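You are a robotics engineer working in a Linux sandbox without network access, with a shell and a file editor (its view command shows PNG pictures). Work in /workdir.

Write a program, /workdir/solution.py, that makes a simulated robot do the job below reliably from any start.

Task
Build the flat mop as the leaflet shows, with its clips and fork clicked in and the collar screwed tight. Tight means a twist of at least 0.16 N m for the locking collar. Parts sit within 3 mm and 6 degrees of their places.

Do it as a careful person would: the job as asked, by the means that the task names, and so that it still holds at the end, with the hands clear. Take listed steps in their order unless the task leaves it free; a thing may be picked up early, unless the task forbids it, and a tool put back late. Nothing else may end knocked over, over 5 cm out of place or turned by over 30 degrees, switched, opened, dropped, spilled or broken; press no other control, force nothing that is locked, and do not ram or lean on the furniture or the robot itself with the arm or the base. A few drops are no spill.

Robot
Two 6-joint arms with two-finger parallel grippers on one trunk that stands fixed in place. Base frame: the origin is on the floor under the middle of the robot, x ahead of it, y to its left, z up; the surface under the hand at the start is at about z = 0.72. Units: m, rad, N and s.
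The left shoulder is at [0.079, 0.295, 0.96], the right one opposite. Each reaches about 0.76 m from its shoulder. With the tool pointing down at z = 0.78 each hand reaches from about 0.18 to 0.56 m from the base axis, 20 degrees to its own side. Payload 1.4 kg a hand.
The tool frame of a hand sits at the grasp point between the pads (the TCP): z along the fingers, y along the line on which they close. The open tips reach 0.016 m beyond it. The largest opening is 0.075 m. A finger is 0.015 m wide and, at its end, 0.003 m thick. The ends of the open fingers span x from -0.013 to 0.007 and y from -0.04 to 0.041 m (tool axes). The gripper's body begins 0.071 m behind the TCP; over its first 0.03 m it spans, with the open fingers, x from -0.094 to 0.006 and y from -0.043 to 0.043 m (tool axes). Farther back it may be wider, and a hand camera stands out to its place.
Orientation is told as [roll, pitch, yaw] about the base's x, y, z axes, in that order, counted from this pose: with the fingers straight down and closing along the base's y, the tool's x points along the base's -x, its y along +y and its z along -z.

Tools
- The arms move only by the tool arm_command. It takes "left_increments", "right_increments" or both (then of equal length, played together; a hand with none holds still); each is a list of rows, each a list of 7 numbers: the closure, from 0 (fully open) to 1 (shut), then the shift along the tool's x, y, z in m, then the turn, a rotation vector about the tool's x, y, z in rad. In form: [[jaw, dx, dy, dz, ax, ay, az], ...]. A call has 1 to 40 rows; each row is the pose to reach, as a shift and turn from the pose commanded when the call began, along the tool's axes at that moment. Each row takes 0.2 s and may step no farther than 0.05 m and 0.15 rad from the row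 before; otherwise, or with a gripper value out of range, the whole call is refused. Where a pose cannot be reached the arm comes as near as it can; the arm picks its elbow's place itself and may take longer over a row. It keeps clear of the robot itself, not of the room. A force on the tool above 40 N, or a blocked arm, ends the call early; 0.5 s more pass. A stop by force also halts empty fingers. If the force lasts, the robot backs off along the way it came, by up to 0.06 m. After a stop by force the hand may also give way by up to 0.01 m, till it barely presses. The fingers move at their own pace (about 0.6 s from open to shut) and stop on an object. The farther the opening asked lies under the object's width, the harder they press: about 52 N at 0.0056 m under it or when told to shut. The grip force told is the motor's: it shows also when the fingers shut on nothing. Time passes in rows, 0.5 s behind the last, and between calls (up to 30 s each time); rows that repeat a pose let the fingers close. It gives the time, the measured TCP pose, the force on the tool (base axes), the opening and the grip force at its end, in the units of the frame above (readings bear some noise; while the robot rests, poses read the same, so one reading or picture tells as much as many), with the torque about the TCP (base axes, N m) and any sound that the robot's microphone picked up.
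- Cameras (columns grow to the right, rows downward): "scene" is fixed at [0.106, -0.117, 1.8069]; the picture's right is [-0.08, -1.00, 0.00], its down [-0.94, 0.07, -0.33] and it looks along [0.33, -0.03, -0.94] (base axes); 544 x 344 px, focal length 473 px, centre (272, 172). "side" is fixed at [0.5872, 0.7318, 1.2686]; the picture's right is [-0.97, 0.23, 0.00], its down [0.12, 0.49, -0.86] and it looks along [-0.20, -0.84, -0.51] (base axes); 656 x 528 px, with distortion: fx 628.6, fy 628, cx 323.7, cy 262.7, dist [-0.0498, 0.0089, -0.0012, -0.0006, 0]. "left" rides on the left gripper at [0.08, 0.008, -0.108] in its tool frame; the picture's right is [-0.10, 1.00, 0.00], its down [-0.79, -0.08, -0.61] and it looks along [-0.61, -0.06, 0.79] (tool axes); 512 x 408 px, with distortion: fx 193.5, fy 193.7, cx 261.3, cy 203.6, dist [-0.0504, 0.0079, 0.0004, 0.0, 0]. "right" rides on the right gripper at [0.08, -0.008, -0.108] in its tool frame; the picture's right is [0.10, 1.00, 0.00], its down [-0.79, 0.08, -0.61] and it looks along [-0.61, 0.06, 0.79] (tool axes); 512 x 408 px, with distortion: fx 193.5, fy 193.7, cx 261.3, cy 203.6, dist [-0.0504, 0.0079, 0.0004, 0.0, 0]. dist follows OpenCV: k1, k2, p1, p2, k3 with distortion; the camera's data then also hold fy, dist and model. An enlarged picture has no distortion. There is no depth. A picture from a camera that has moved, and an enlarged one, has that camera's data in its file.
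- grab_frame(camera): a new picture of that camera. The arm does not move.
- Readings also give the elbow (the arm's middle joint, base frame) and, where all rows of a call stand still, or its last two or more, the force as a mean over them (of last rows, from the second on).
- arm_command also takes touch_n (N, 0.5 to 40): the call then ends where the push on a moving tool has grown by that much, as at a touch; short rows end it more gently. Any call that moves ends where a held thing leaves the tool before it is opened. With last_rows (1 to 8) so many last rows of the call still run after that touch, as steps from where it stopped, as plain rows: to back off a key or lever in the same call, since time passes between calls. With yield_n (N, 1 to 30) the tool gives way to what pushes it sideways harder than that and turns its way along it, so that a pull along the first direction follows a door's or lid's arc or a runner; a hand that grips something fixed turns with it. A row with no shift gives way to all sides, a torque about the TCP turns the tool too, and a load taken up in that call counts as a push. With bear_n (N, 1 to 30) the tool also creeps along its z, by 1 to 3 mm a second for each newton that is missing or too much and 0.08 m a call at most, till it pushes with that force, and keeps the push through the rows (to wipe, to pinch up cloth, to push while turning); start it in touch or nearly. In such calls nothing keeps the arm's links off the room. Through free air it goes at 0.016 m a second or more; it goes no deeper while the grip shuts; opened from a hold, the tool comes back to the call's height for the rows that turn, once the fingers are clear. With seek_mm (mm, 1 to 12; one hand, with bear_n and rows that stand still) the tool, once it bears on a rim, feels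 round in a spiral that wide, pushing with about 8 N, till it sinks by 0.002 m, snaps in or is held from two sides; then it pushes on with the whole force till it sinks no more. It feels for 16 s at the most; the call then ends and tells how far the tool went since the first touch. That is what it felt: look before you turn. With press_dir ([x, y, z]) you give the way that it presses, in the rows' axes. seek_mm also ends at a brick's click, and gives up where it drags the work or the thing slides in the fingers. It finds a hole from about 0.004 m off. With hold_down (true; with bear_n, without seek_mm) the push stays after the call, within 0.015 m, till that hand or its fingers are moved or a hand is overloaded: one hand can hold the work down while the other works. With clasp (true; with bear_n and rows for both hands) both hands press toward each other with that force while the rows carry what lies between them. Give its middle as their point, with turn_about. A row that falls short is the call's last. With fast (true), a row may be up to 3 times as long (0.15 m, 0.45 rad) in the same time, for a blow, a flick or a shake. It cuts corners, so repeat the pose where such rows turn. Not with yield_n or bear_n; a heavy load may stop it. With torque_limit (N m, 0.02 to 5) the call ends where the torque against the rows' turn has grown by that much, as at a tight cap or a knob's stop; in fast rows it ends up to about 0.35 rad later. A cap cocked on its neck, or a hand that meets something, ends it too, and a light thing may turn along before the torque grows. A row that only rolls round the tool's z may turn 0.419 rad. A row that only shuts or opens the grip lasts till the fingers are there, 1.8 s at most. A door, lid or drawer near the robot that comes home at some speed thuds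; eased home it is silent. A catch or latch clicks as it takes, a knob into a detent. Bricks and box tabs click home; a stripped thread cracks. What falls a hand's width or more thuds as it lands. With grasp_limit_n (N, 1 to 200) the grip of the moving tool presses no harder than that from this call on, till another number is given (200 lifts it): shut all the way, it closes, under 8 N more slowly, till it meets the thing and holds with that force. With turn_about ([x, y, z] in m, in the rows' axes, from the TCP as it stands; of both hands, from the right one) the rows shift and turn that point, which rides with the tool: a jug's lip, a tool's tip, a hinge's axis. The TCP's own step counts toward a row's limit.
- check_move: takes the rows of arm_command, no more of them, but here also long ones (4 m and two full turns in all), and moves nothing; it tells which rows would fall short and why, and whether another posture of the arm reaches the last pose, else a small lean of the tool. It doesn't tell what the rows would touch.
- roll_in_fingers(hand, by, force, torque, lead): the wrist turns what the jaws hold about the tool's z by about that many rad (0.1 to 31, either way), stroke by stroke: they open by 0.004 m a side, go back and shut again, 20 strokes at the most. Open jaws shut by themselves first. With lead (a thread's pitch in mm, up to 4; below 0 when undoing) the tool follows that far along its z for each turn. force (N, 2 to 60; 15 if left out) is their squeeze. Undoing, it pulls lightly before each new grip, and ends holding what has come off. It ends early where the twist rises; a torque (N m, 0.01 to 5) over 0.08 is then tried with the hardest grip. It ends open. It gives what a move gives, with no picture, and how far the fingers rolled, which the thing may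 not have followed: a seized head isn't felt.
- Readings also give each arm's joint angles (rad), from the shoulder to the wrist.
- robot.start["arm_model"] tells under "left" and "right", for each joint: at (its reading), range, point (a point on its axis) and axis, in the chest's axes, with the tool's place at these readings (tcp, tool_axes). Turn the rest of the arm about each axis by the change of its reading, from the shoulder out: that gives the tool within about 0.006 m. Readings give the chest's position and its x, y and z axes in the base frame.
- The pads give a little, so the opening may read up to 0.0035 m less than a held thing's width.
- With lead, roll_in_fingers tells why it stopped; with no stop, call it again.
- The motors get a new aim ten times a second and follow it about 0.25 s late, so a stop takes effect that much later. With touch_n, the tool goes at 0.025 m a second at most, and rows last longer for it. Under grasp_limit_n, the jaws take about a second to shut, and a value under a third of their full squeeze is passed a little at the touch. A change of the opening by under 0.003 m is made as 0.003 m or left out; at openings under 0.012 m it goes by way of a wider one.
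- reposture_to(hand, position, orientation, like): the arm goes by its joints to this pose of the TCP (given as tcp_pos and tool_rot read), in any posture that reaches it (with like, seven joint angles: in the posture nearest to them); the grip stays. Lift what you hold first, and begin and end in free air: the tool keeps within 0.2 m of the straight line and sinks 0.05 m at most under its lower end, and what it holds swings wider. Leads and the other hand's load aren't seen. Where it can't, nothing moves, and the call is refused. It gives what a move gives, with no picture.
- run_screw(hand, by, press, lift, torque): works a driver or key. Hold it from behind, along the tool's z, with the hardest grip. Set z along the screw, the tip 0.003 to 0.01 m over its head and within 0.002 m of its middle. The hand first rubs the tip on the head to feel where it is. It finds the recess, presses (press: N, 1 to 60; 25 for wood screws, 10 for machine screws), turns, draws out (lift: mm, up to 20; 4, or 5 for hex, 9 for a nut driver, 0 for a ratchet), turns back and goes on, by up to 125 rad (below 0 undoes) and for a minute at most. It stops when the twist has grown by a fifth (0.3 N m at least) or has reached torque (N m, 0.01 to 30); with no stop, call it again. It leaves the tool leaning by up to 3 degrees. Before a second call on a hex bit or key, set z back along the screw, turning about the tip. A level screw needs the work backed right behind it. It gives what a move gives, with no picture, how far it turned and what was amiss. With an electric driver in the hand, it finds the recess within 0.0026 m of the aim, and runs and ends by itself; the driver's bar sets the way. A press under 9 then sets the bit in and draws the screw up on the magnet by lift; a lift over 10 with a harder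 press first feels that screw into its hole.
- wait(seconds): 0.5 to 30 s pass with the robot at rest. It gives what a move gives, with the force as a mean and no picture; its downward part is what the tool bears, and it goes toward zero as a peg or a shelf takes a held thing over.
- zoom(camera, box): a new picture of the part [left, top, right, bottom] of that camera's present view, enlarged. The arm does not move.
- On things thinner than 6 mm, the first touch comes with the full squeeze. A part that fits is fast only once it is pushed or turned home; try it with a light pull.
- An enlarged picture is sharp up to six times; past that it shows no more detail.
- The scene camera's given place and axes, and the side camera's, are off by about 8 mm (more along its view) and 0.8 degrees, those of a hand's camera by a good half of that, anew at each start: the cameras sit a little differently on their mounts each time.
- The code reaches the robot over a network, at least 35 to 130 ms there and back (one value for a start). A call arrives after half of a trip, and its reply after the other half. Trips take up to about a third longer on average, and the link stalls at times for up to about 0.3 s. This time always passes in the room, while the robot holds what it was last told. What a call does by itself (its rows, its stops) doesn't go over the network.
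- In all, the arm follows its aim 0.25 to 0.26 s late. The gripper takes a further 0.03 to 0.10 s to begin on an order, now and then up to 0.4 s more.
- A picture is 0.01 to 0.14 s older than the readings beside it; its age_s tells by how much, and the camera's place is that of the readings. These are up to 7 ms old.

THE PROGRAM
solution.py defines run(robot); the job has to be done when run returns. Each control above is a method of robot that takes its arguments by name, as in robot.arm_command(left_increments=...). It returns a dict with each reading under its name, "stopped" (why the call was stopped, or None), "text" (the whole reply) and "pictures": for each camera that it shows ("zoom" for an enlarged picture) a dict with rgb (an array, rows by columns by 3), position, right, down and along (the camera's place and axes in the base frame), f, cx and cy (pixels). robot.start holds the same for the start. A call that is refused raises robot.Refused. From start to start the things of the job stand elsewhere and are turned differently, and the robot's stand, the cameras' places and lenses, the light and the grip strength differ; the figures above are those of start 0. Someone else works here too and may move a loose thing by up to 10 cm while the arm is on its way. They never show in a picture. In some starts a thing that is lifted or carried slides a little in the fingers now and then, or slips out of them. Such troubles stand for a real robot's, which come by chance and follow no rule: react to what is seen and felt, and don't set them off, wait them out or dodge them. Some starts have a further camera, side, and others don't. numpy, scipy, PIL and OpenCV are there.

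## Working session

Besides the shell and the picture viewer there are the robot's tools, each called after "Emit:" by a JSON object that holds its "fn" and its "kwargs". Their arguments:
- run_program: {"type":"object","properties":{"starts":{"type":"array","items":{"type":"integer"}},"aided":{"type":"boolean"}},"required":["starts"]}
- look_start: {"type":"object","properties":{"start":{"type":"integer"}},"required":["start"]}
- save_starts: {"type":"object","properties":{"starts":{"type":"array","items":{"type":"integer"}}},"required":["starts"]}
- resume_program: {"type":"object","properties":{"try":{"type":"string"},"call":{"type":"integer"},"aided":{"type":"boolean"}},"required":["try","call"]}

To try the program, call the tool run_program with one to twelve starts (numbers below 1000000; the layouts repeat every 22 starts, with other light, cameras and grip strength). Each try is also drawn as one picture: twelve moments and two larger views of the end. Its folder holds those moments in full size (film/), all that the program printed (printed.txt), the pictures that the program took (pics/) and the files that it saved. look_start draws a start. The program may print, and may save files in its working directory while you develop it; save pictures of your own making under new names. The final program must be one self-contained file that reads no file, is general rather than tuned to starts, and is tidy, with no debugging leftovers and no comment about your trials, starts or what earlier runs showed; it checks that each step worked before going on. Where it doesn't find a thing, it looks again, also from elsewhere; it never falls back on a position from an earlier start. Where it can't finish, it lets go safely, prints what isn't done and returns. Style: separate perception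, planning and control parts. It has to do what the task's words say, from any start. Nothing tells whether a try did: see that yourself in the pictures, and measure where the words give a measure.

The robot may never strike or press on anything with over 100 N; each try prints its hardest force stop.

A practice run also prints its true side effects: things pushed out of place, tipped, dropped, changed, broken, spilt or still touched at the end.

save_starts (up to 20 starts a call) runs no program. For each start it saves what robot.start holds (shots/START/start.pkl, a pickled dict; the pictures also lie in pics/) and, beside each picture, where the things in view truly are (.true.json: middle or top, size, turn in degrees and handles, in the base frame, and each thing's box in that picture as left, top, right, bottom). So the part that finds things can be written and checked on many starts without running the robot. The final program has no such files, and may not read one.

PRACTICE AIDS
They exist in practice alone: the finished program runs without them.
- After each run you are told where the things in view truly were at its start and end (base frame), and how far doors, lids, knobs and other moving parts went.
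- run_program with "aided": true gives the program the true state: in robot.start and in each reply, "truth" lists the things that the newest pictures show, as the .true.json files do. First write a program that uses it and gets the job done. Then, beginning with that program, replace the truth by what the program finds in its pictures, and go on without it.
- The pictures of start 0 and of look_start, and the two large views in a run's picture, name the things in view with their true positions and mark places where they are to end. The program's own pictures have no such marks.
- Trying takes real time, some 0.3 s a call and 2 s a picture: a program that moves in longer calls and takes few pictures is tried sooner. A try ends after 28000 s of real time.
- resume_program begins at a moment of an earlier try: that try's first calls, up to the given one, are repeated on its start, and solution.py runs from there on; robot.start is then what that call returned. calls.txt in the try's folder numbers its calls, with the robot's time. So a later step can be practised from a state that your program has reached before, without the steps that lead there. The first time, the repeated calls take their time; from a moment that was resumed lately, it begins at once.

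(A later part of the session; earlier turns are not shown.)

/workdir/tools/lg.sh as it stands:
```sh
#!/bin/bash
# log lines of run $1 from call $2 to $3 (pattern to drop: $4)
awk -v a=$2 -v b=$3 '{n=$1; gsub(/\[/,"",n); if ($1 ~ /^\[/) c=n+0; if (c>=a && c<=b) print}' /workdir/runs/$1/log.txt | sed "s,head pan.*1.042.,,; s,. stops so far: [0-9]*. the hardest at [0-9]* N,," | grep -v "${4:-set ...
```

```bash
cd /workdir; tools/lg.sh 031_start12 95 160 'CHECKPOINT\|PRINT' 200 | head -120; ls runs/031_start12 | head -60 | tr '\n' ' '
```

```text
[96] settle [0.3 -0.85 1.19]
[97] slid? 0.713 0.870 [0.27 -0.3 -1.78] 6.149
[97] load 0.92 0.91 n54 [0.27 -0.3 -1.78 -0.07 6.15 0.12] err [0.7 -4.9 1.2] true [0.369, -0.039, 0.757] yaw -113.0 tilt 0
[98] plate 0.94 0.96 n218 err [-1.2 -0.7 0.9] true [0.373, 0.054, 0.729] yaw 75.0 tilt 0 yaw 74.6
[98] line 0 [-0.73 1.1 4.71] [-5.81 -2.72 0.02]
[99] settle [-1.62 3.08 -2.44]
[100] settle [0.35 0.11 0.14]
[101] slid? 0.749 0.772 [1.25 0.13 -1.9] -0.322
[101] load 0.79 0.91 n56 [0.55 0.11 -0.73 -0.03 -0.05 0.06] err [-0.1 -4.1 1.2] true [0.369, -0.039, 0.752] yaw -113.0 tilt 6
[102] plate 0.95 0.92 n143 err [-0.9 -0.3 0.8] true [0.373, 0.054, 0.729] yaw 75.0 tilt 0 yaw 74.9
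[102] line 1 [-0.97 -0.18 -0.06] [-0.12 -0.2 0.]
[103] settle [0.66 0.08 0.73]
[104] settle [0.38 1.25 0.84]
[105] settle [-1.04 0.07 -0.47]
[106] settle [-0.17 -0.27 0.62]
[107] slid? 0.668 0.716 [3.06 0.23 -6.27] -5.470
[107] load 0.71 0.91 n56 [0.59 0.07 -0.85 -0.05 -0.01 0.09] err [0.2 -3. 0.6] true [0.369, -0.041, 0.753] yaw -113.0 tilt 6
[108] plate 0.93 0.93 n144 err [-0.9 0.2 0.7] true [0.373, 0.054, 0.729] yaw 75.0 tilt 0 yaw 75.0
[108] line 2 [0.32 -0.78 0.47] [-0.11 -0.15 0.]
[109] settle [-0.57 0.28 -0.92]
[110] settle [-1.06 -0.08 -0.42]
[111] settle [0.95 0.34 -0.59]
[112] settle [0.01 -0.18 -0.8]
[113] slid? 0.696 0.745 [3.02 0.23 -6.2] -5.408
[113] load 0.73 0.91 n56 [0.64 0.03 -0.9 -0.03 -0.03 0.06] err [0.6 -2.4 -0.9] true [0.369, -0.041, 0.753] yaw -113.0 tilt 6
[114] plate 0.92 0.92 n140 err [-2.4 -5.3 0.4] true [0.373, 0.054, 0.729] yaw 75.0 tilt 0 yaw 75.3
[114] line 3 [-4.2 3.59 -0.35] [0.4 -0.15 0.]
[115] settle [-0.11 -1. 1.22]
[116] settle [0.61 -0.39 0.43]
[117] settle [-0.41 -0.04 -0.28]
[118] slid? 0.717 0.732 [1.4 0.07 -2.14] -0.277
[118] load 0.76 0.91 n56 [0.62 0.06 -0.84 -0.04 -0.05 0.08] err [0.2 -2. -0.9] true [0.368, -0.047, 0.753] yaw -113.0 tilt 6
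[119] plate 0.95 0.92 n132 err [-0.6 0.7 0.5] true [0.373, 0.054, 0.729] yaw 75.0 tilt 0 yaw 74.9
[119] line 4 [4.57 -4.39 -1.11] [-0.43 0.25 -0.]
[120] IN clip entered 1.239 of 12.000 [1.9 -3. -5.8]
[121] nudged 1.625 [0.6 -0.3 -4.9]
[123] hop [1.4 0.]
[124] settle [0.06 1.7 -0.28]
[125] settle [0.49 0.18 -0.08]
[126] IN clip entered 1.283 of 12.000 [2.1 -1.4 -4.1]
[127] nudged 2.167 [0.6 -1.3 -4.5]
[129] hop [-1.4 0.]
[130] settle [0.71 0.02 0.79]
[131] settle [0.04 -0.38 -0.31]
[132] IN clip entered 0.984 of 12.000 [2.7 -2.4 -5.1]
[133] nudged 1.381 [-1.1 0.3 -4.8]
[137] settle [0.65 0.12 0.66]
[138] slid? 0.811 0.819 [1.15 0.06 -1.8] -0.262
[138] load 0.86 0.91 n56 [0.63 0.02 -0.97 -0.02 -0.04 0.04] err [0.3 -3.5 0.4] true [0.37, -0.04, 0.758] yaw -113.0 tilt 6
[139] plate 0.95 0.96 n171 err [-0.1 -0.9 0.1] true [0.373, 0.054, 0.729] yaw 75.0 tilt 0 yaw 74.8
[139] line 0 [-0.74 0.63 5.73] [-0.51 -0.18 -0.]
[140] settle [-1.04 1.88 -0.96]
[141] settle [-0.35 -0.23 -0.09]
[142] slid? 0.777 0.757 [3.08 0.25 -6.22] -5.098
[142] load 0.82 0.91 n56 [0.59 0.02 -0.9 -0.03 -0.02 0.06] err [-0.2 -2.7 0.5] true [0.37, -0.042, 0.752] yaw -113.0 tilt 6
[143] plate 0.90 0.93 n142 err [-1.8 -5.2 0.3] true [0.373, 0.054, 0.729] yaw 75.0 tilt 0 yaw 75.3
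[143] line 1 [-3.31 2.48 0.16] [0.21 0.15 0.]
[144] settle [-0.7 0.06 -0.64]
[145] settle [-0.62 1.26 0.29]
[146] settle [-0.15 -0.02 0.59]
[147] slid? 0.782 0.774 [1.31 0.09 -2.05] -0.309
[147] load 0.82 0.91 n56 [0.66 0.06 -1.01 -0.03 -0.03 0.07] err [0.1 -2.7 0.9] true [0.369, -0.046, 0.752] yaw -114.0 tilt 6
[148] plate 0.94 0.90 n140 err [-0. 1.2 0.2] true [0.373, 0.054, 0.729] yaw 75.0 tilt 0 yaw 74.9
[148] line 2 [4.89 -4.29 0.1] [-0.21 0.1 -0.]
[149] settle [-0.45 0.56 -0.62]
[150] settle [0.44 0.56 -0.11]
[151] settle [0.58 -0.33 0.47]
[152] settle [0.42 -1.19 0.25]
[153] settle [-0.77 -0.19 0.07]
[154] slid? 0.793 0.771 [2.95 0.19 -5.99] -4.959
[154] load 0.84 0.91 n56 [0.59 -0.03 -0.89 -0.02 -0.01 0.04] err [-1.4 -2.6 -0.2] true [0.371, -0.04, 0.753] yaw -114.0 tilt 6
[155] plate 0.92 0.93 n145 err [-1.8 -5.5 0.4] true [0.373, 0.054, 0.729] yaw 75.0 tilt 0 yaw 75.3
[155] line 3 [-5.36 3.62 0.35] [0.25 0.03 0.]
[156] settle [0.42 -1.57 0.69]
[157] settle [0.12 0.11 -0.]
[158] slid? 0.769 0.754 [3.02 0.22 -6.08] -4.936
[158] load 0.81 0.91 n56 [0.64 -0.05 -0.96 -0.02 -0.02 0.03] err [-0.8 -2. 0.4] true [0.37, -0.047, 0.752] yaw -114.0 tilt 6
[159] plate 0.94 0.90 n137 err [-0.1 0.9 0.3] true [0.373, 0.054, 0.729] yaw 75.0 tilt 0 yaw 75.1
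[159] line 4 [4.71 -4.41 -0.27] [-0.16 0.25 -0.]
[160] IN clip entered 0.893 of 12.000 [2.3 -2.1 -5.6]
calls.txt ck_053.pkl ck_064.pkl ck_081.pkl ck_094.pkl ck_236.pkl ck_249.pkl ck_261.pkl ck_273.pkl ck_285.pkl ck_297.pkl ck_309.pkl ck_321.pkl ck_333.pkl ck_345.pkl film film.png fit_004_plate.jpg fit_007_fingertips.jpg fit_008_plate.jpg fit_012_fingertips.jpg fit_013_plate.jpg fit_023_plate.jpg fit_026_plate.jpg fit_028_plate.jpg fit_030_plate.jpg fit_033_plate.jpg fit_036_plate.jpg fit_038_plate.jpg fit_040_plate.jpg fit_043_plate.jpg fit_045_plate.jpg fit_057_thing.jpg fit_064_load.jpg fit_068_load.jpg fit_069_plate.jpg fit_072_load.jpg fit_073_plate.jpg fit_080_plate.jpg fit_081_seated.jpg fit_085_thing.jpg fit_094_load.jpg fit_097_load.jpg fit_098_plate.jpg fit_101_load.jpg fit_102_plate.jpg fit_107_load.jpg fit_108_plate.jpg fit_113_load.jpg fit_114_plate.jpg fit_118_load.jpg fit_119_plate.jpg fit_138_load.jpg fit_139_plate.jpg fit_142_load.jpg fit_143_plate.jpg fit_147_load.jpg fit_148_plate.jpg fit_154_load.jpg fit_155_plate.jpg 
```

```bash
cd /workdir; cat src/e_calibration.py src/e_vision.py; cat tools/x_debug.py
```

```text
# =============================================================================
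# Perception: where the hands truly are
# =============================================================================

def fit_fingertips(view, width):
    """Where the open fingers are in a view whose camera is given in the tool's frame."""
    shape, (right, down, along) = fingertips_shape(width), view.camera[:3, :3].T
    offsets = np.vstack([disc(15 * MM, 1.5 * MM, right, down) + depth * along for depth in mm(*range(-18, 19, 3))])
    fits = [fit_edges(shape, T, [view], belief(6 * MM, 0.4 * DEG), 2.5 * MM, expected=np.eye(4))
            for T in match(shape, [np.eye(4)], offsets, view, 2 * MM)]
    return max(fits, key=lambda fit: fit.support)


class Calibration:
    """A Kalman filter on the arms' errors, fed with the plate as seen from the hands.

    For each arm it holds six joint offsets, the shift and lean of its base and the error of its flange;
    the last three entries are the plate's x, y and heading.
    """
    ARM_SPREAD = np.r_[0.009, 0.009, 0.009, 0.04, 0.025, 0.045, mm(6, 3, 3), 0.008, 0.008, mm(1.5, 1, 1.5), [0.005] * 3]
    SIGHT_SPREAD = np.r_[[0.9 * MM] * 3, [0.0035] * 3]

    def __init__(self):
        self.state = np.zeros(2 * len(self.ARM_SPREAD) + 3)
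        self.spread = np.diag(np.r_[self.ARM_SPREAD, self.ARM_SPREAD, 1, 1, 1] ** 2)

    def errors(self, hand, state=None):
        return (self.state if state is None else state)[:-3].reshape(2, -1)[HANDS.index(hand)]

    def ends(self, hand, state=None):
        """The errors of an arm's base and of its flange, as poses."""
        errors = self.errors(hand, state)
        return shift(errors[6:9]) @ turn(np.r_[errors[9:11], 0], ARM_BASE[hand]), nudge(np.eye(4), errors[11:])

    def tool(self, hand, reading, state=None):
        """The tool's true pose at a reading."""
        base, flange = self.ends(hand, state)
        return base @ forward(hand, inverse(hand, reading)[0] + self.errors(hand, state)[:6]) @ flange

    def posture(self, hand, tools):
        """The joint readings at which the tool truly has these poses (..., 4, 4), and the spare reach."""
        base, flange = self.ends(hand)
        q, spare = inverse(hand, inv(base) @ tools @ inv(flange))
        return q - self.errors(hand)[:6], spare

    def plate(self, state=None):
        x, y, yaw = (self.state if state is None else state)[-3:]
        return pose(rot(Z * yaw), (x, y, TABLE_Z + PLATE_TOP))

    def loosen_plate(self, spread, T=None):
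        """Lets the plate have moved by about that far, to the pose T if one is given."""
        self.spread[-3:, -3:] += np.diag([spread, spread, spread / 0.1]) ** 2
        if T is not None:
            self.state[-3:] = T[0, 3], T[1, 3], heading(T[:3, 0])

    def update(self, hand, reading, fit):
        """Takes in a fit of the plate that was made with the present state."""
        in_tool = inv(self.tool(hand, reading)) @ fit.pose
        noise = np.linalg.inv(fit.information + belief(0.05, 0.3)) * 4 + np.diag(self.SIGHT_SPREAD**2)

        def miss(state):
            return gap(self.plate(state), self.tool(hand, reading, state) @ in_tool)

        state = self.state
        for _ in range(2):
            now = miss(state)
            slope = np.array([miss(state + 1e-5 * e) - now for e in np.eye(len(state))]).T / 1e-5
            gain = self.spread @ slope.T @ np.linalg.inv(slope @ self.spread @ slope.T + noise)
            state = self.state - gain @ (now + slope @ (self.state - state))
        self.state, self.spread = state, self.spread - gain @ slope @ self.spread
# =============================================================================
# Perception: the cameras and what is known of the table
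# =============================================================================

def camera_pose(picture):
    axes = np.c_[picture["right"], picture["down"], picture["along"]]
    return pose(Rotation.from_matrix(axes).as_matrix(), picture["position"])


def around(point, radius):
    return point + radius * np.vstack([np.eye(3), -np.eye(3)])


def table_patch(xs, ys):
    return np.array(list(itertools.product(xs, ys, (TABLE_Z, TABLE_Z + 0.05))))


class Cameras:
    """Takes enlarged pictures of chosen places and gives each one its camera's true pose."""

    def __init__(self, link, arms):
        self.link, self.arms = link, arms
        self.lenses = {name: link.readings["pictures"][name] for name in ("scene", *HANDS)}
        self.mounts = {name: camera_pose(lens) for name, lens in self.lenses.items()}
        for hand, arm in arms.items():
            self.mounts[hand] = inv(arm.reading) @ self.mounts[hand]
        self.chromas = {name: (0.0, 0.0) for name in self.lenses}

    def pose(self, name):
        return self.arms[name].tool @ self.mounts[name] if name in HANDS else self.mounts[name]

    def frame(self, name, points):
        """The part of the camera's plain picture that holds these points."""
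        lens = self.lenses[name]
        size = np.array(lens["rgb"].shape[1::-1])
        if points is None:
            return [0, 0, *map(int, size)]
        local = apply(inv(self.pose(name)), points)
        rays = np.clip(local[:, :2] / np.maximum(local[:, 2:], 0.01), -1.6, 1.6)
        k1, k2 = lens.get("dist", (0, 0))[:2]
        squares = (rays**2).sum(axis=1, keepdims=True)
        uv = np.clip((lens["cx"], lens["cy"]) + lens["f"] * rays * (1 + k1 * squares + k2 * squares**2), 0, size)
        half = size / 2 * np.clip((np.ptp(uv, axis=0) / size).max(), 1 / 6, 1)
        middle = np.clip((uv.min(axis=0) + uv.max(axis=0)) / 2, half, size - half)
        return [int(v) for v in np.r_[middle - half, middle + half]]

    def look(self, name, points=None):
        reply = self.link.call("zoom", camera=name, box=self.frame(name, points))
        picture, blockers = reply["pictures"]["zoom"], []
        for hand, arm in self.arms.items():
            if hand == name or name not in HANDS:
                solids = finger_solids(arm.width) + (HAND_BODY[:1] if hand == name else HAND_BODY)
                blockers += [solid.moved(arm.tool) for solid in solids]
        return View(picture["rgb"], self.pose(name), picture["f"], (picture["cx"] - 0.5, picture["cy"] - 0.5),
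                    self.chromas[name], blockers)

    def balance(self, name):
        """Learns the table's colour in this camera's pictures; gives its whole view."""
        view = self.look(name)
        uv = view.project(disc(0.2, 0.01) + (0.45, -0.1, TABLE_Z))
        self.chromas[name] = view.table_chroma = np.median(chroma(sample(view.image, uv[view.shows(uv)])), axis=1)
        return view

    def fit_mount(self, hand):
        """Corrects a hand camera's place by the open fingers that it shows; tells whether they were clear."""
        arm = self.arms[hand]
        view = self.look(hand, apply(arm.tool, mm((20, 57, 10), (-20, -57, 10))))
        view.camera, view.blockers = self.mounts[hand], []
        fit = fit_fingertips(view, arm.width)
        if fit.support > 0.8:
            self.mounts[hand] = inv(fit.pose) @ self.mounts[hand]
        return fit.support > 0.8

    def tiles(self, name):
        """Views that together cover the table."""
        return [self.look(name, table_patch(xs, (y - 0.23, y + 0.23)))
                for y in (-0.45, -0.08, 0.29) for xs in ((0.2, 0.52), (0.46, 0.8))]


class World:
    """Where the plate, the parts and the things around them are."""

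    def __init__(self, calibration):
        self.calibration = calibration
        self.built, self.loose = [], []
        self.stand = self.leaflet = self.bare = None
        self.wall = -0.55

    @property
    def plate(self):
        return self.calibration.plate()

    def built_things(self):
        return [Thing(PLATE, self.plate)] + [Thing(kind, self.plate @ seat) for kind, seat in self.built]

    def fixtures(self):
        return self.built_things() + [thing for thing in (self.stand, self.leaflet) if thing]

    def assembly(self):
        """The shape of the plate with the parts on it; those that may lie loosely only block the view."""
        return sum(((kind.shape if kind in (CLIP, FORK, SOCKET) else kind.shape.faceless(3 * MM)).moved(seat)
                    for kind, seat in self.built), PLATE.shape)

    def free_seats(self, step):
        return [seat for seat in step.seats if not any(seat is taken for _, taken in self.built)]

    def obstacles(self, without=None):
        solids = [box((-1, -2, 0), (2, self.wall + 0.01, 2)), box((-1, 0.58, 0), (2, 2, 1.05))]
        solids += [solid for thing in self.built_things() for solid in thing.solids]
        solids += [thing.hull.grown(5 * MM) for thing in self.loose if thing is not without]
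        return solids + [thing.hull.grown(margin) for thing, margin in ((self.stand, 2 * MM), (self.leaflet, 0.015)) if thing]

    def blockers(self, without=None):
        return [solid for thing in self.fixtures() + self.loose if thing is not without for solid in thing.solids]


@dataclass
class Load:
    """A part in a hand, with its poses: where it lay, and in the tool's frame as last seen and as gripped or slid to."""
    hand: str
    kind: Kind
    width: float
    lay: np.ndarray
    pose: np.ndarray
    gripped: np.ndarray
    troubles: int = 0

    @property
    def cloud(self):
        return apply(self.pose, self.kind.cloud)

    @property
    def grasp(self):
        return Grasp(inv(self.pose), self.width)


def find_plate(cameras, wide):
    """The plate's pose as the scene camera sees it."""
    fits = []
    for place in teal_patches(wide):
        view = cameras.look("scene", around(place, 0.19))
        fits.append(find_near(PLATE, rest_poses(PLATE, place), view, 0.06, 10))
        if fits[-1].score > SURE:
            break
    best = max(fits, key=lambda fit: fit.score, default=None)
    if best is None or best.score < LIKELY:
        raise Trouble("the plate is not in sight")
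    return best.pose


def fit_plate(cameras, world, hand, radius=0.0, close_ups=(), load=None):
    """Fits the plate in a hand's view; with a radius, it is first searched for that far around its last place."""
    arm, T = cameras.arms[hand], world.plate
    views = [cameras.look(hand, np.vstack([around(corner, 0.01 + radius) for corner in world.built_things()[0].hull.corners])),
             *close_ups]
    things = world.loose + [world.stand] + [load and Thing(load.kind, arm.tool @ load.pose)]
    blockers = [solid for thing in things if thing for solid in thing.solids]
    shape, starts = world.assembly(), [T]
    if radius:
        turned, grain = [T @ turn(Z * a * radius) for a in (-4, -2, 0, 2, 4)], max(3 * MM, radius / 6)
        starts += match(shape, turned, disc(radius, grain), views[0], grain, blockers, keep=2)
    if radius > 0.02:
        starts.append(find_near(PLATE, turned[1:4], views[0], radius, 10, blockers).pose)
    fit = max((fit_edges(shape, T, views, belief(0.01, 0.05), 4 * MM, blockers) for T in starts), key=lambda fit: fit.score)
    if fit.score < 0.45:
        raise Trouble("the plate is not where it was")
    return fit


def sight_plate(cameras, world, hand, *hints):
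    """Fits the plate in a hand's view, which corrects both its place and the arm's errors; gives its pose."""
    arm, fit = cameras.arms[hand], fit_plate(cameras, world, hand, *hints)
    in_tool = inv(arm.tool) @ fit.pose
    world.calibration.update(hand, arm.reading, fit)
    return arm.tool @ in_tool


def sight_load(view, tool, load, blockers=()):
    """The load as a view shows it in the fingers, where it may have slid or swung."""
    pads, held = tool @ shift(PADS), shift(-PADS) @ load.gripped
    shape = load.kind.shape.moved(held)
    prior = belief(mm(1.5, 0.5, 1.5), 0.5 * DEG, tool[:3, :3])
    kept = fit_edges(shape, tool @ load.pose @ inv(held), [view], prior, 2.5 * MM, blockers, pads)
    swung = [pads @ turn(Y * a * DEG) for a in range(-42, 43, 6)]
    starts = match(shape, swung, disc(0.014, 2 * MM, tool[:3, 0], tool[:3, 2]), view, 2 * MM, blockers)
    prior = belief(mm(3, 0.5, 3), np.array([0.7, 3, 0.7]) * DEG, tool[:3, :3])
    slid = max((fit_edges(shape, T, [view], prior, 3 * MM, blockers) for T in starts), key=lambda fit: fit.score, default=kept)
    note("   slid?", kept.score, slid.score, gap(pads, slid.pose)[:3] @ tool[:3, :3] * 1000, gap(pads, slid.pose)[3:] @ tool[:3, 1] / DEG)
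    clearer = slid.score > kept.score + (0.25 if load.kind is COLLAR else 0.15)
    fit = slid if clearer and slid.support * slid.count > kept.support * kept.count else kept
    if fit.score < 0.35:
        raise Trouble(f"the {load.kind.name} is not seen in the fingers")
    seen = inv(tool) @ fit.pose @ held
    return replace(load, pose=seen, gripped=load.gripped if fit is kept else seen)


def sight_thing(cameras, world, hand, thing, radius):
    """The fit of a loose thing within the radius of its last place, in a hand's view."""
    kind, blockers = thing.kind, world.blockers(thing)
    view = cameras.look(hand, np.vstack([around(corner, radius + 0.005) for corner in thing.hull.corners]))
    lean = 2 * DEG if kind is TUBE else 0.6 * DEG
    prior = belief((0.02, 0.02, 2.5 * MM), (lean, lean, 0.3))
    turns = (0,) if not kind.period and thing.pose[2, 2] > 0.9 else (-10, 0, 10)
    poses = [turn(Z * a * DEG, thing.middle) @ thing.pose for a in turns]
    fits = [fit_edges(kind.shape, T, [view], prior, 3 * MM, blockers)
            for T in match(kind.shape, poses, disc(radius, 2 * MM), view, 2 * MM, blockers, keep=2)]
    if kind is not TUBE and all(fit.score < 0.7 for fit in fits):
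        fits.append(find_near(kind, rest_poses(kind, thing.middle, 1), view, radius, 2, blockers))
    fit = max(fits, key=lambda fit: fit.score, default=None)
    if fit is None or fit.score < LIKELY:
        raise Trouble(f"the {kind.name} is not where it was")
    if kind is SOCKET and abs(fit.pose[2, 2]) > 0.9:
        across = fit_edges(kind.shape, fit.pose @ turn(Z * np.pi / 2), [view], prior, 2 * MM, blockers)
        fit = max((fit, across), key=lambda fit: hole_darkness(fit.pose, view))
    return fit


def sight_tube(view, foot, blockers):
    """The pose of the tube, which leans by its play over the pose of its foot."""
    fits = []
    for T in match(TUBE.shape, [foot], disc(0.02, 1.5 * MM), view, 1.5 * MM, blockers):
        T = pose(align(Z, apply(T, TUBE_LENGTH * Z) - foot[:3, 3]) @ foot[:3, :3], foot[:3, 3])
        fits.append(fit_edges(TUBE.shape, T, [view], belief(1.5 * MM, 4 * DEG), 2 * MM, blockers, foot))
    fit = max(fits, key=lambda fit: fit.score, default=None)
    if fit is None or fit.score < LIKELY or angle(fit.pose[:3, 2], Z) > 5 * DEG:
        raise Trouble("the tube is not seen in the socket")
    return fit.pose


def sight_seated(view, step, seat, blockers):
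    """The fit of a part in its seat or anywhere on the last of its way there."""
    kind, way = step.kind, seat[:3, :3] @ step.way
    rolled = [seat @ turn(X * a * DEG) for a in (range(-40, 41, 10) if kind is PIN else [0])]
    starts = match(kind.shape, rolled, np.outer(np.arange(-min(step.depth, 0.04), 2 * MM, 1.5 * MM), way), view, 1.5 * MM, blockers)
    prior = belief(2 * MM, np.array([10 if kind is PIN else 2, 2, 2]) * DEG, seat[:3, :3])
    fit = fit_edges(kind.shape, seat, [view], prior, 2.5 * MM, blockers)
    for T in starts:
        other = fit_edges(kind.shape, T, [view], prior, 2.5 * MM, blockers)
        fit = other if other.score > fit.score + 0.05 else fit
    return fit
import pickle, time, os, sys, traceback, json
np.set_printoptions(precision=2, suppress=True, linewidth=200)
_LOG = open('log.txt', 'w'); _N = [0]; _W = [None]; _TRUTH = {}; _FITS = []
def note(*a):
    print('[%d %.0fs]' % (_N[0], time.process_time()), *[('%.3f' % x if isinstance(x, float) else x) for x in a], file=_LOG, flush=True)
_call = Link.call
def _logged(self, name, **kw):
    _N[0] += 1
    r = _call(self, name, **kw)
    for t in r.get('truth', []):
        if 'size' in t: _TRUTH.setdefault(t['name'], []).append((_N[0], t))
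    if name != 'zoom':
        h = 'left' if 'left_increments' in kw else 'right'
        opts = {k: v for k, v in kw.items() if 'increments' not in k}
        txt = r['text']; lines = [l for l in txt.split('\n') if 'out of reach' in l or not l.startswith(('left', 'right', 'time', 'chest', 'head', 'stops so'))]
        rows = kw.get(h + '_increments', [])
        if opts or r['stopped'] or len(rows) == 1 or lines:
            note('  cmd', h, len(rows), {k: (np.round(v, 2) if isinstance(v, list) else v) for k, v in opts.items()}, 'F', np.array(r[h + '_wrist_force']), 'T', np.array(r[h + '_torque']), 'w %.1f' % (r[h + '_gripper_width'] * 1000), '|', ' / '.join(lines)[:400])
    return r
Link.call = _logged
KN={'mop plate':PLATE,'cloth clip':CLIP,'swivel fork':FORK,'handle socket':SOCKET,'pivot pin':PIN,'handle tube':TUBE,'locking collar':COLLAR,'handle stand':STAND}
def _truth(kind, middle):
    name = [n for n, k in KN.items() if k is kind]
    ts = _TRUTH.get(name[0], []) if name else []
    if not ts: return ''
    ts = [t for n, t in ts if n >= ts[-1][0] - (8 if kind is CLIP else 0)]
    t = min(ts[::-1], key=lambda t: np.linalg.norm(t['centre'] - middle))
    return 'err %s true %s yaw %s tilt %s' % (((middle - t['centre']) * 1000).round(1), t['centre'], t['yaw'], t['tilt'])
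def _save(view, shape, T, txt, blockers=()):
    im = ((np.clip(view.image, 0, 255) / 255) ** 0.65 * 255).astype(np.uint8)
    e = visible_edges(shape, T, view, blockers)
    for p, w in zip(e.uv, e.weight): cv2.circle(im, (int(round(p[0])), int(round(p[1]))), 1, (0, 255, 0) if w == 1 else (255, 0, 255), -1)
    cv2.putText(im, txt, (4, 22), 0, 0.7, (255, 255, 0), 2)
    cv2.imwrite('fit_%03d_%s.jpg' % (_N[0], txt.split()[0]), im[..., ::-1])
def _plain(x):
    if isinstance(x, View): return dict(_view=cv2.imencode('.png', x.rgb)[1], camera=x.camera, f=x.f, centre=x.centre, chroma=x.table_chroma, blockers=_plain(x.blockers))
    if isinstance(x, Solid): return dict(_solid=x.corners.astype(np.float32), planes=x.planes.astype(np.float32))
    if isinstance(x, (list, tuple)): return [_plain(y) for y in x]
    return x
_vinit = View.__init__
def _vkeep(self, rgb, *a, **k): _vinit(self, rgb, *a, **k); self.rgb = rgb
View.__init__ = _vkeep
def _record(tag, **k):
    os.makedirs('rec', exist_ok=True); pickle.dump({n: _plain(v) for n, v in k.items()}, open('rec/%03d_%s.pkl' % (_N[0], tag), 'wb'))
_fit = fit_edges
def fit_edges(shape, T, views, *a, **k):
    f = _fit(shape, T, views, *a, **k); _FITS.append((f, shape, views)); del _FITS[:-40]; return f
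def _wrap(name, last=False):
    inner = globals()[name]
    def outer(*a, **k):
        del _FITS[:]
        res = None
        try:
            res = inner(*a, **k); return res
        finally:
            if _FITS:
                f, shape, views = _FITS[-1] if last else max(_FITS, key=lambda x: x[0].score)
                if name == 'sight_load':
                    _record('load', view=a[0], tool=a[1], kind=a[2].kind.name, pose=a[2].pose, gripped=a[2].gripped, width=a[2].width, blockers=a[3], result=res and res.pose, truth=_truth(a[2].kind, apply(a[1] @ a[2].pose, a[2].kind.middle)))
                    if res is not None: f = min((x[0] for x in _FITS), key=lambda f: np.abs(inv(a[1]) @ f.pose @ shift(-PADS) @ a[2].gripped - res.pose).max())
                if name == 'sight_thing':
                    _record('thing', view=views[0], kind=a[3].kind.name, pose=a[3].pose, result=f.pose, blockers=a[1].blockers(a[3]), truth=_truth(a[3].kind, apply(f.pose, a[3].kind.middle)))
                    if res is not None: f = res
                txt = '%s %.2f %.2f n%d' % (name.split('_')[1], f.support, f.colour, f.count)
                _save(views[-1], shape, f.pose, txt)
                extra = ''
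                if name == 'sight_thing': extra = a[3].kind.name + ' ' + _truth(a[3].kind, apply(f.pose, a[3].kind.middle)) + ' yaw %.1f' % np.degrees(heading(f.pose[:3, 0]))
                if name == 'sight_tube': extra = gap(a[1], f.pose)[3:] / DEG; _record('tube', view=a[0], foot=a[1], blockers=a[2])
                if name == 'fit_plate': extra = _truth(PLATE, apply(f.pose, PLATE.middle)) + ' yaw %.1f' % np.degrees(heading(f.pose[:3, 0]))
                if name == 'sight_load': extra = gap(a[1] @ shift(PADS), f.pose); extra = str(np.r_[extra[:3] @ a[1][:3, :3] * 1000, extra[3:] @ a[1][:3, :3] / DEG]) + ' ' + _truth(a[2].kind, apply(f.pose @ shift(-PADS) @ a[2].gripped, a[2].kind.middle))
                note(' ', txt, extra)
    globals()[name] = outer
_wrap('sight_thing'); _wrap('sight_tube'); _wrap('fit_plate'); _wrap('sight_load'); _wrap('find_plate'); _wrap('fit_fingertips')
_first = Transfer.first_visit
def _first_logged(self, *a, **k):
    v = _first(self, *a, **k)
    note('plan', ','.join(u.hand[0] + '%d' % (np.degrees(np.arccos(-u.tool[2, 2].clip(-1, 1))) * np.sign(-u.tool[2, 0])) for u in self.chain), 'cost', float(self.total), 'at', v.tool[:3, 3], 'crooked' * (v.station.cost > 0), 'spare %.0f' % (1000 * self.spaces[0].calibration.posture(v.hand, v.tool)[1]))
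    return v
Transfer.first_visit = _first_logged
_survey = Worker.survey
def _survey_logged(self, *a, **k):
    try: return _survey(self, *a, **k)
    finally:
        for t in self.world.loose + [self.world.stand, self.world.leaflet]:
            if t: note('  found', t.kind.name, t.score, t.middle, _truth(t.kind, t.middle))
        note('  wall', self.world.wall)
Worker.survey = _survey_logged
_KINDS = [PLATE, LEAFLET, STAND, CLIP, FORK, SOCKET, PIN, TUBE, COLLAR]
def checkpoint(w, tag):
    wd = w.world; th = lambda t: t and (_KINDS.index(t.kind), t.pose, t.score, t.out)
    seats = [s for st in STEPS for s in st.seats]
    d = dict(n=_N[0], state=wd.calibration.state, spread=wd.calibration.spread, built=[(_KINDS.index(k), [i for i, s in enumerate(seats) if s is T][0]) for k, T in wd.built],
             loose=[th(t) for t in wd.loose], stand=th(wd.stand), leaflet=th(wd.leaflet), bare=wd.bare, wall=wd.wall, mounts=w.cameras.mounts, chromas=w.cameras.chromas,
             lenses={k: dict(v, rgb=np.zeros(v['rgb'].shape, bool)) for k, v in w.cameras.lenses.items()}, closure={h: a.closure for h, a in w.arms.items()}, aim={h: a.aim for h, a in w.arms.items()},
             load=w.load and (w.load.hand, _KINDS.index(w.load.kind), w.load.width, w.load.lay, w.load.pose, w.load.gripped), last=w.last and (STEPS.index(w.last.step), w.last.visit.hand, w.last.visit.grasp.tool, w.last.visit.grasp.width, w.last.clicked, w.last.secured))
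    import gzip; pickle.dump(d, gzip.open('ck_%03d.pkl' % _N[0], 'wb')); note('CHECKPOINT', tag)
def restore(robot, path):
    import gzip; d = pickle.load(gzip.open(path)); robot.start['pictures'] = d['lenses']; w = globals().get('Builder', Fitter)(robot); wd = w.world; _N[0] = d['n']
    th = lambda t: t and Thing(_KINDS[t[0]], *t[1:], *([0.06 * Z] * (len(t) == 3 and _KINDS[t[0]] is TUBE))); seats = [s for st in STEPS for s in st.seats]
    wd.calibration.state, wd.calibration.spread = d['state'], d['spread']; wd.built = [(_KINDS[k], seats[i]) for k, i in d['built']]
    wd.loose = [th(t) for t in d['loose']]; wd.stand, wd.leaflet, wd.bare, wd.wall = th(d['stand']), th(d['leaflet']), d['bare'], d['wall']
    w.cameras.mounts, w.cameras.chromas = d['mounts'], d['chromas']
    for h, a in w.arms.items(): a.closure = d['closure'][h]; a.aim = d.get('aim', {}).get(h, a.aim)
    l = d['load']
    if l: w.load = Load(l[0], _KINDS[l[1]], l[2], *([np.eye(4)] * (len(l) == 5)), *l[3:])
    l = d.get('last')
    if l and wd.built: w.last = Fitting(STEPS[l[0]], Visit(l[1], Station(None, None, wd.built[-1][1]), None, Grasp(l[2], l[3])), l[4], l[5])
    w.awake = True
    return w
def guarded(f):
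    def run(robot):
        try: f(robot)
        except Exception as e:
            note(traceback.format_exc()[-1500:]); _print('ended:', repr(e)[:150])
        note('END')
    return run

def _seated(view, step, T, fit, others):
    _save(view, step.kind.shape, fit.pose, 'seated %.2f' % fit.score, others); _record('seated', view=view, kind=step.kind.name, T=T, result=fit.pose, blockers=others)
    note("SEATED", step.kind.name, gap(np.eye(4), inv(T) @ fit.pose) * np.r_[[1000] * 3, [1 / DEG] * 3], fit.score, _truth(step.kind, apply(T, step.kind.middle)))
def _turned(s, at, torque, twist, centre):
    d = {KN.get(t['name']): t for t in s.arm.link.readings.get('truth', [])}
    note('  t %.1f %.3f tw %.3f' % (at, torque, twist), 'F', s.arm.push, 'off', (apply(s.arm.tool, PADS) - centre) * 1000, ' '.join('%s %s' % (k.name[:2], d[k]['yaw']) for k in (COLLAR, SOCKET, FORK, PLATE) if k in d), d[COLLAR]['centre'][2] if COLLAR in d else '')
_print = print
def print(*a, **k):
    if 'file' in k: return _print(*a, **k)
    note('PRINT', *a)
_search = search
def search(kind, views, *a, **k):
    r = _search(kind, views, *a, **k); note('  search', kind.name, np.array([t.score for t in r])); return r
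_tiles = Cameras.tiles
def _tiles_logged(self, name, *a):
    v = _tiles(self, name, *a); _record('tiles', views=v, name=name); return v
Cameras.tiles = _tiles_logged
```

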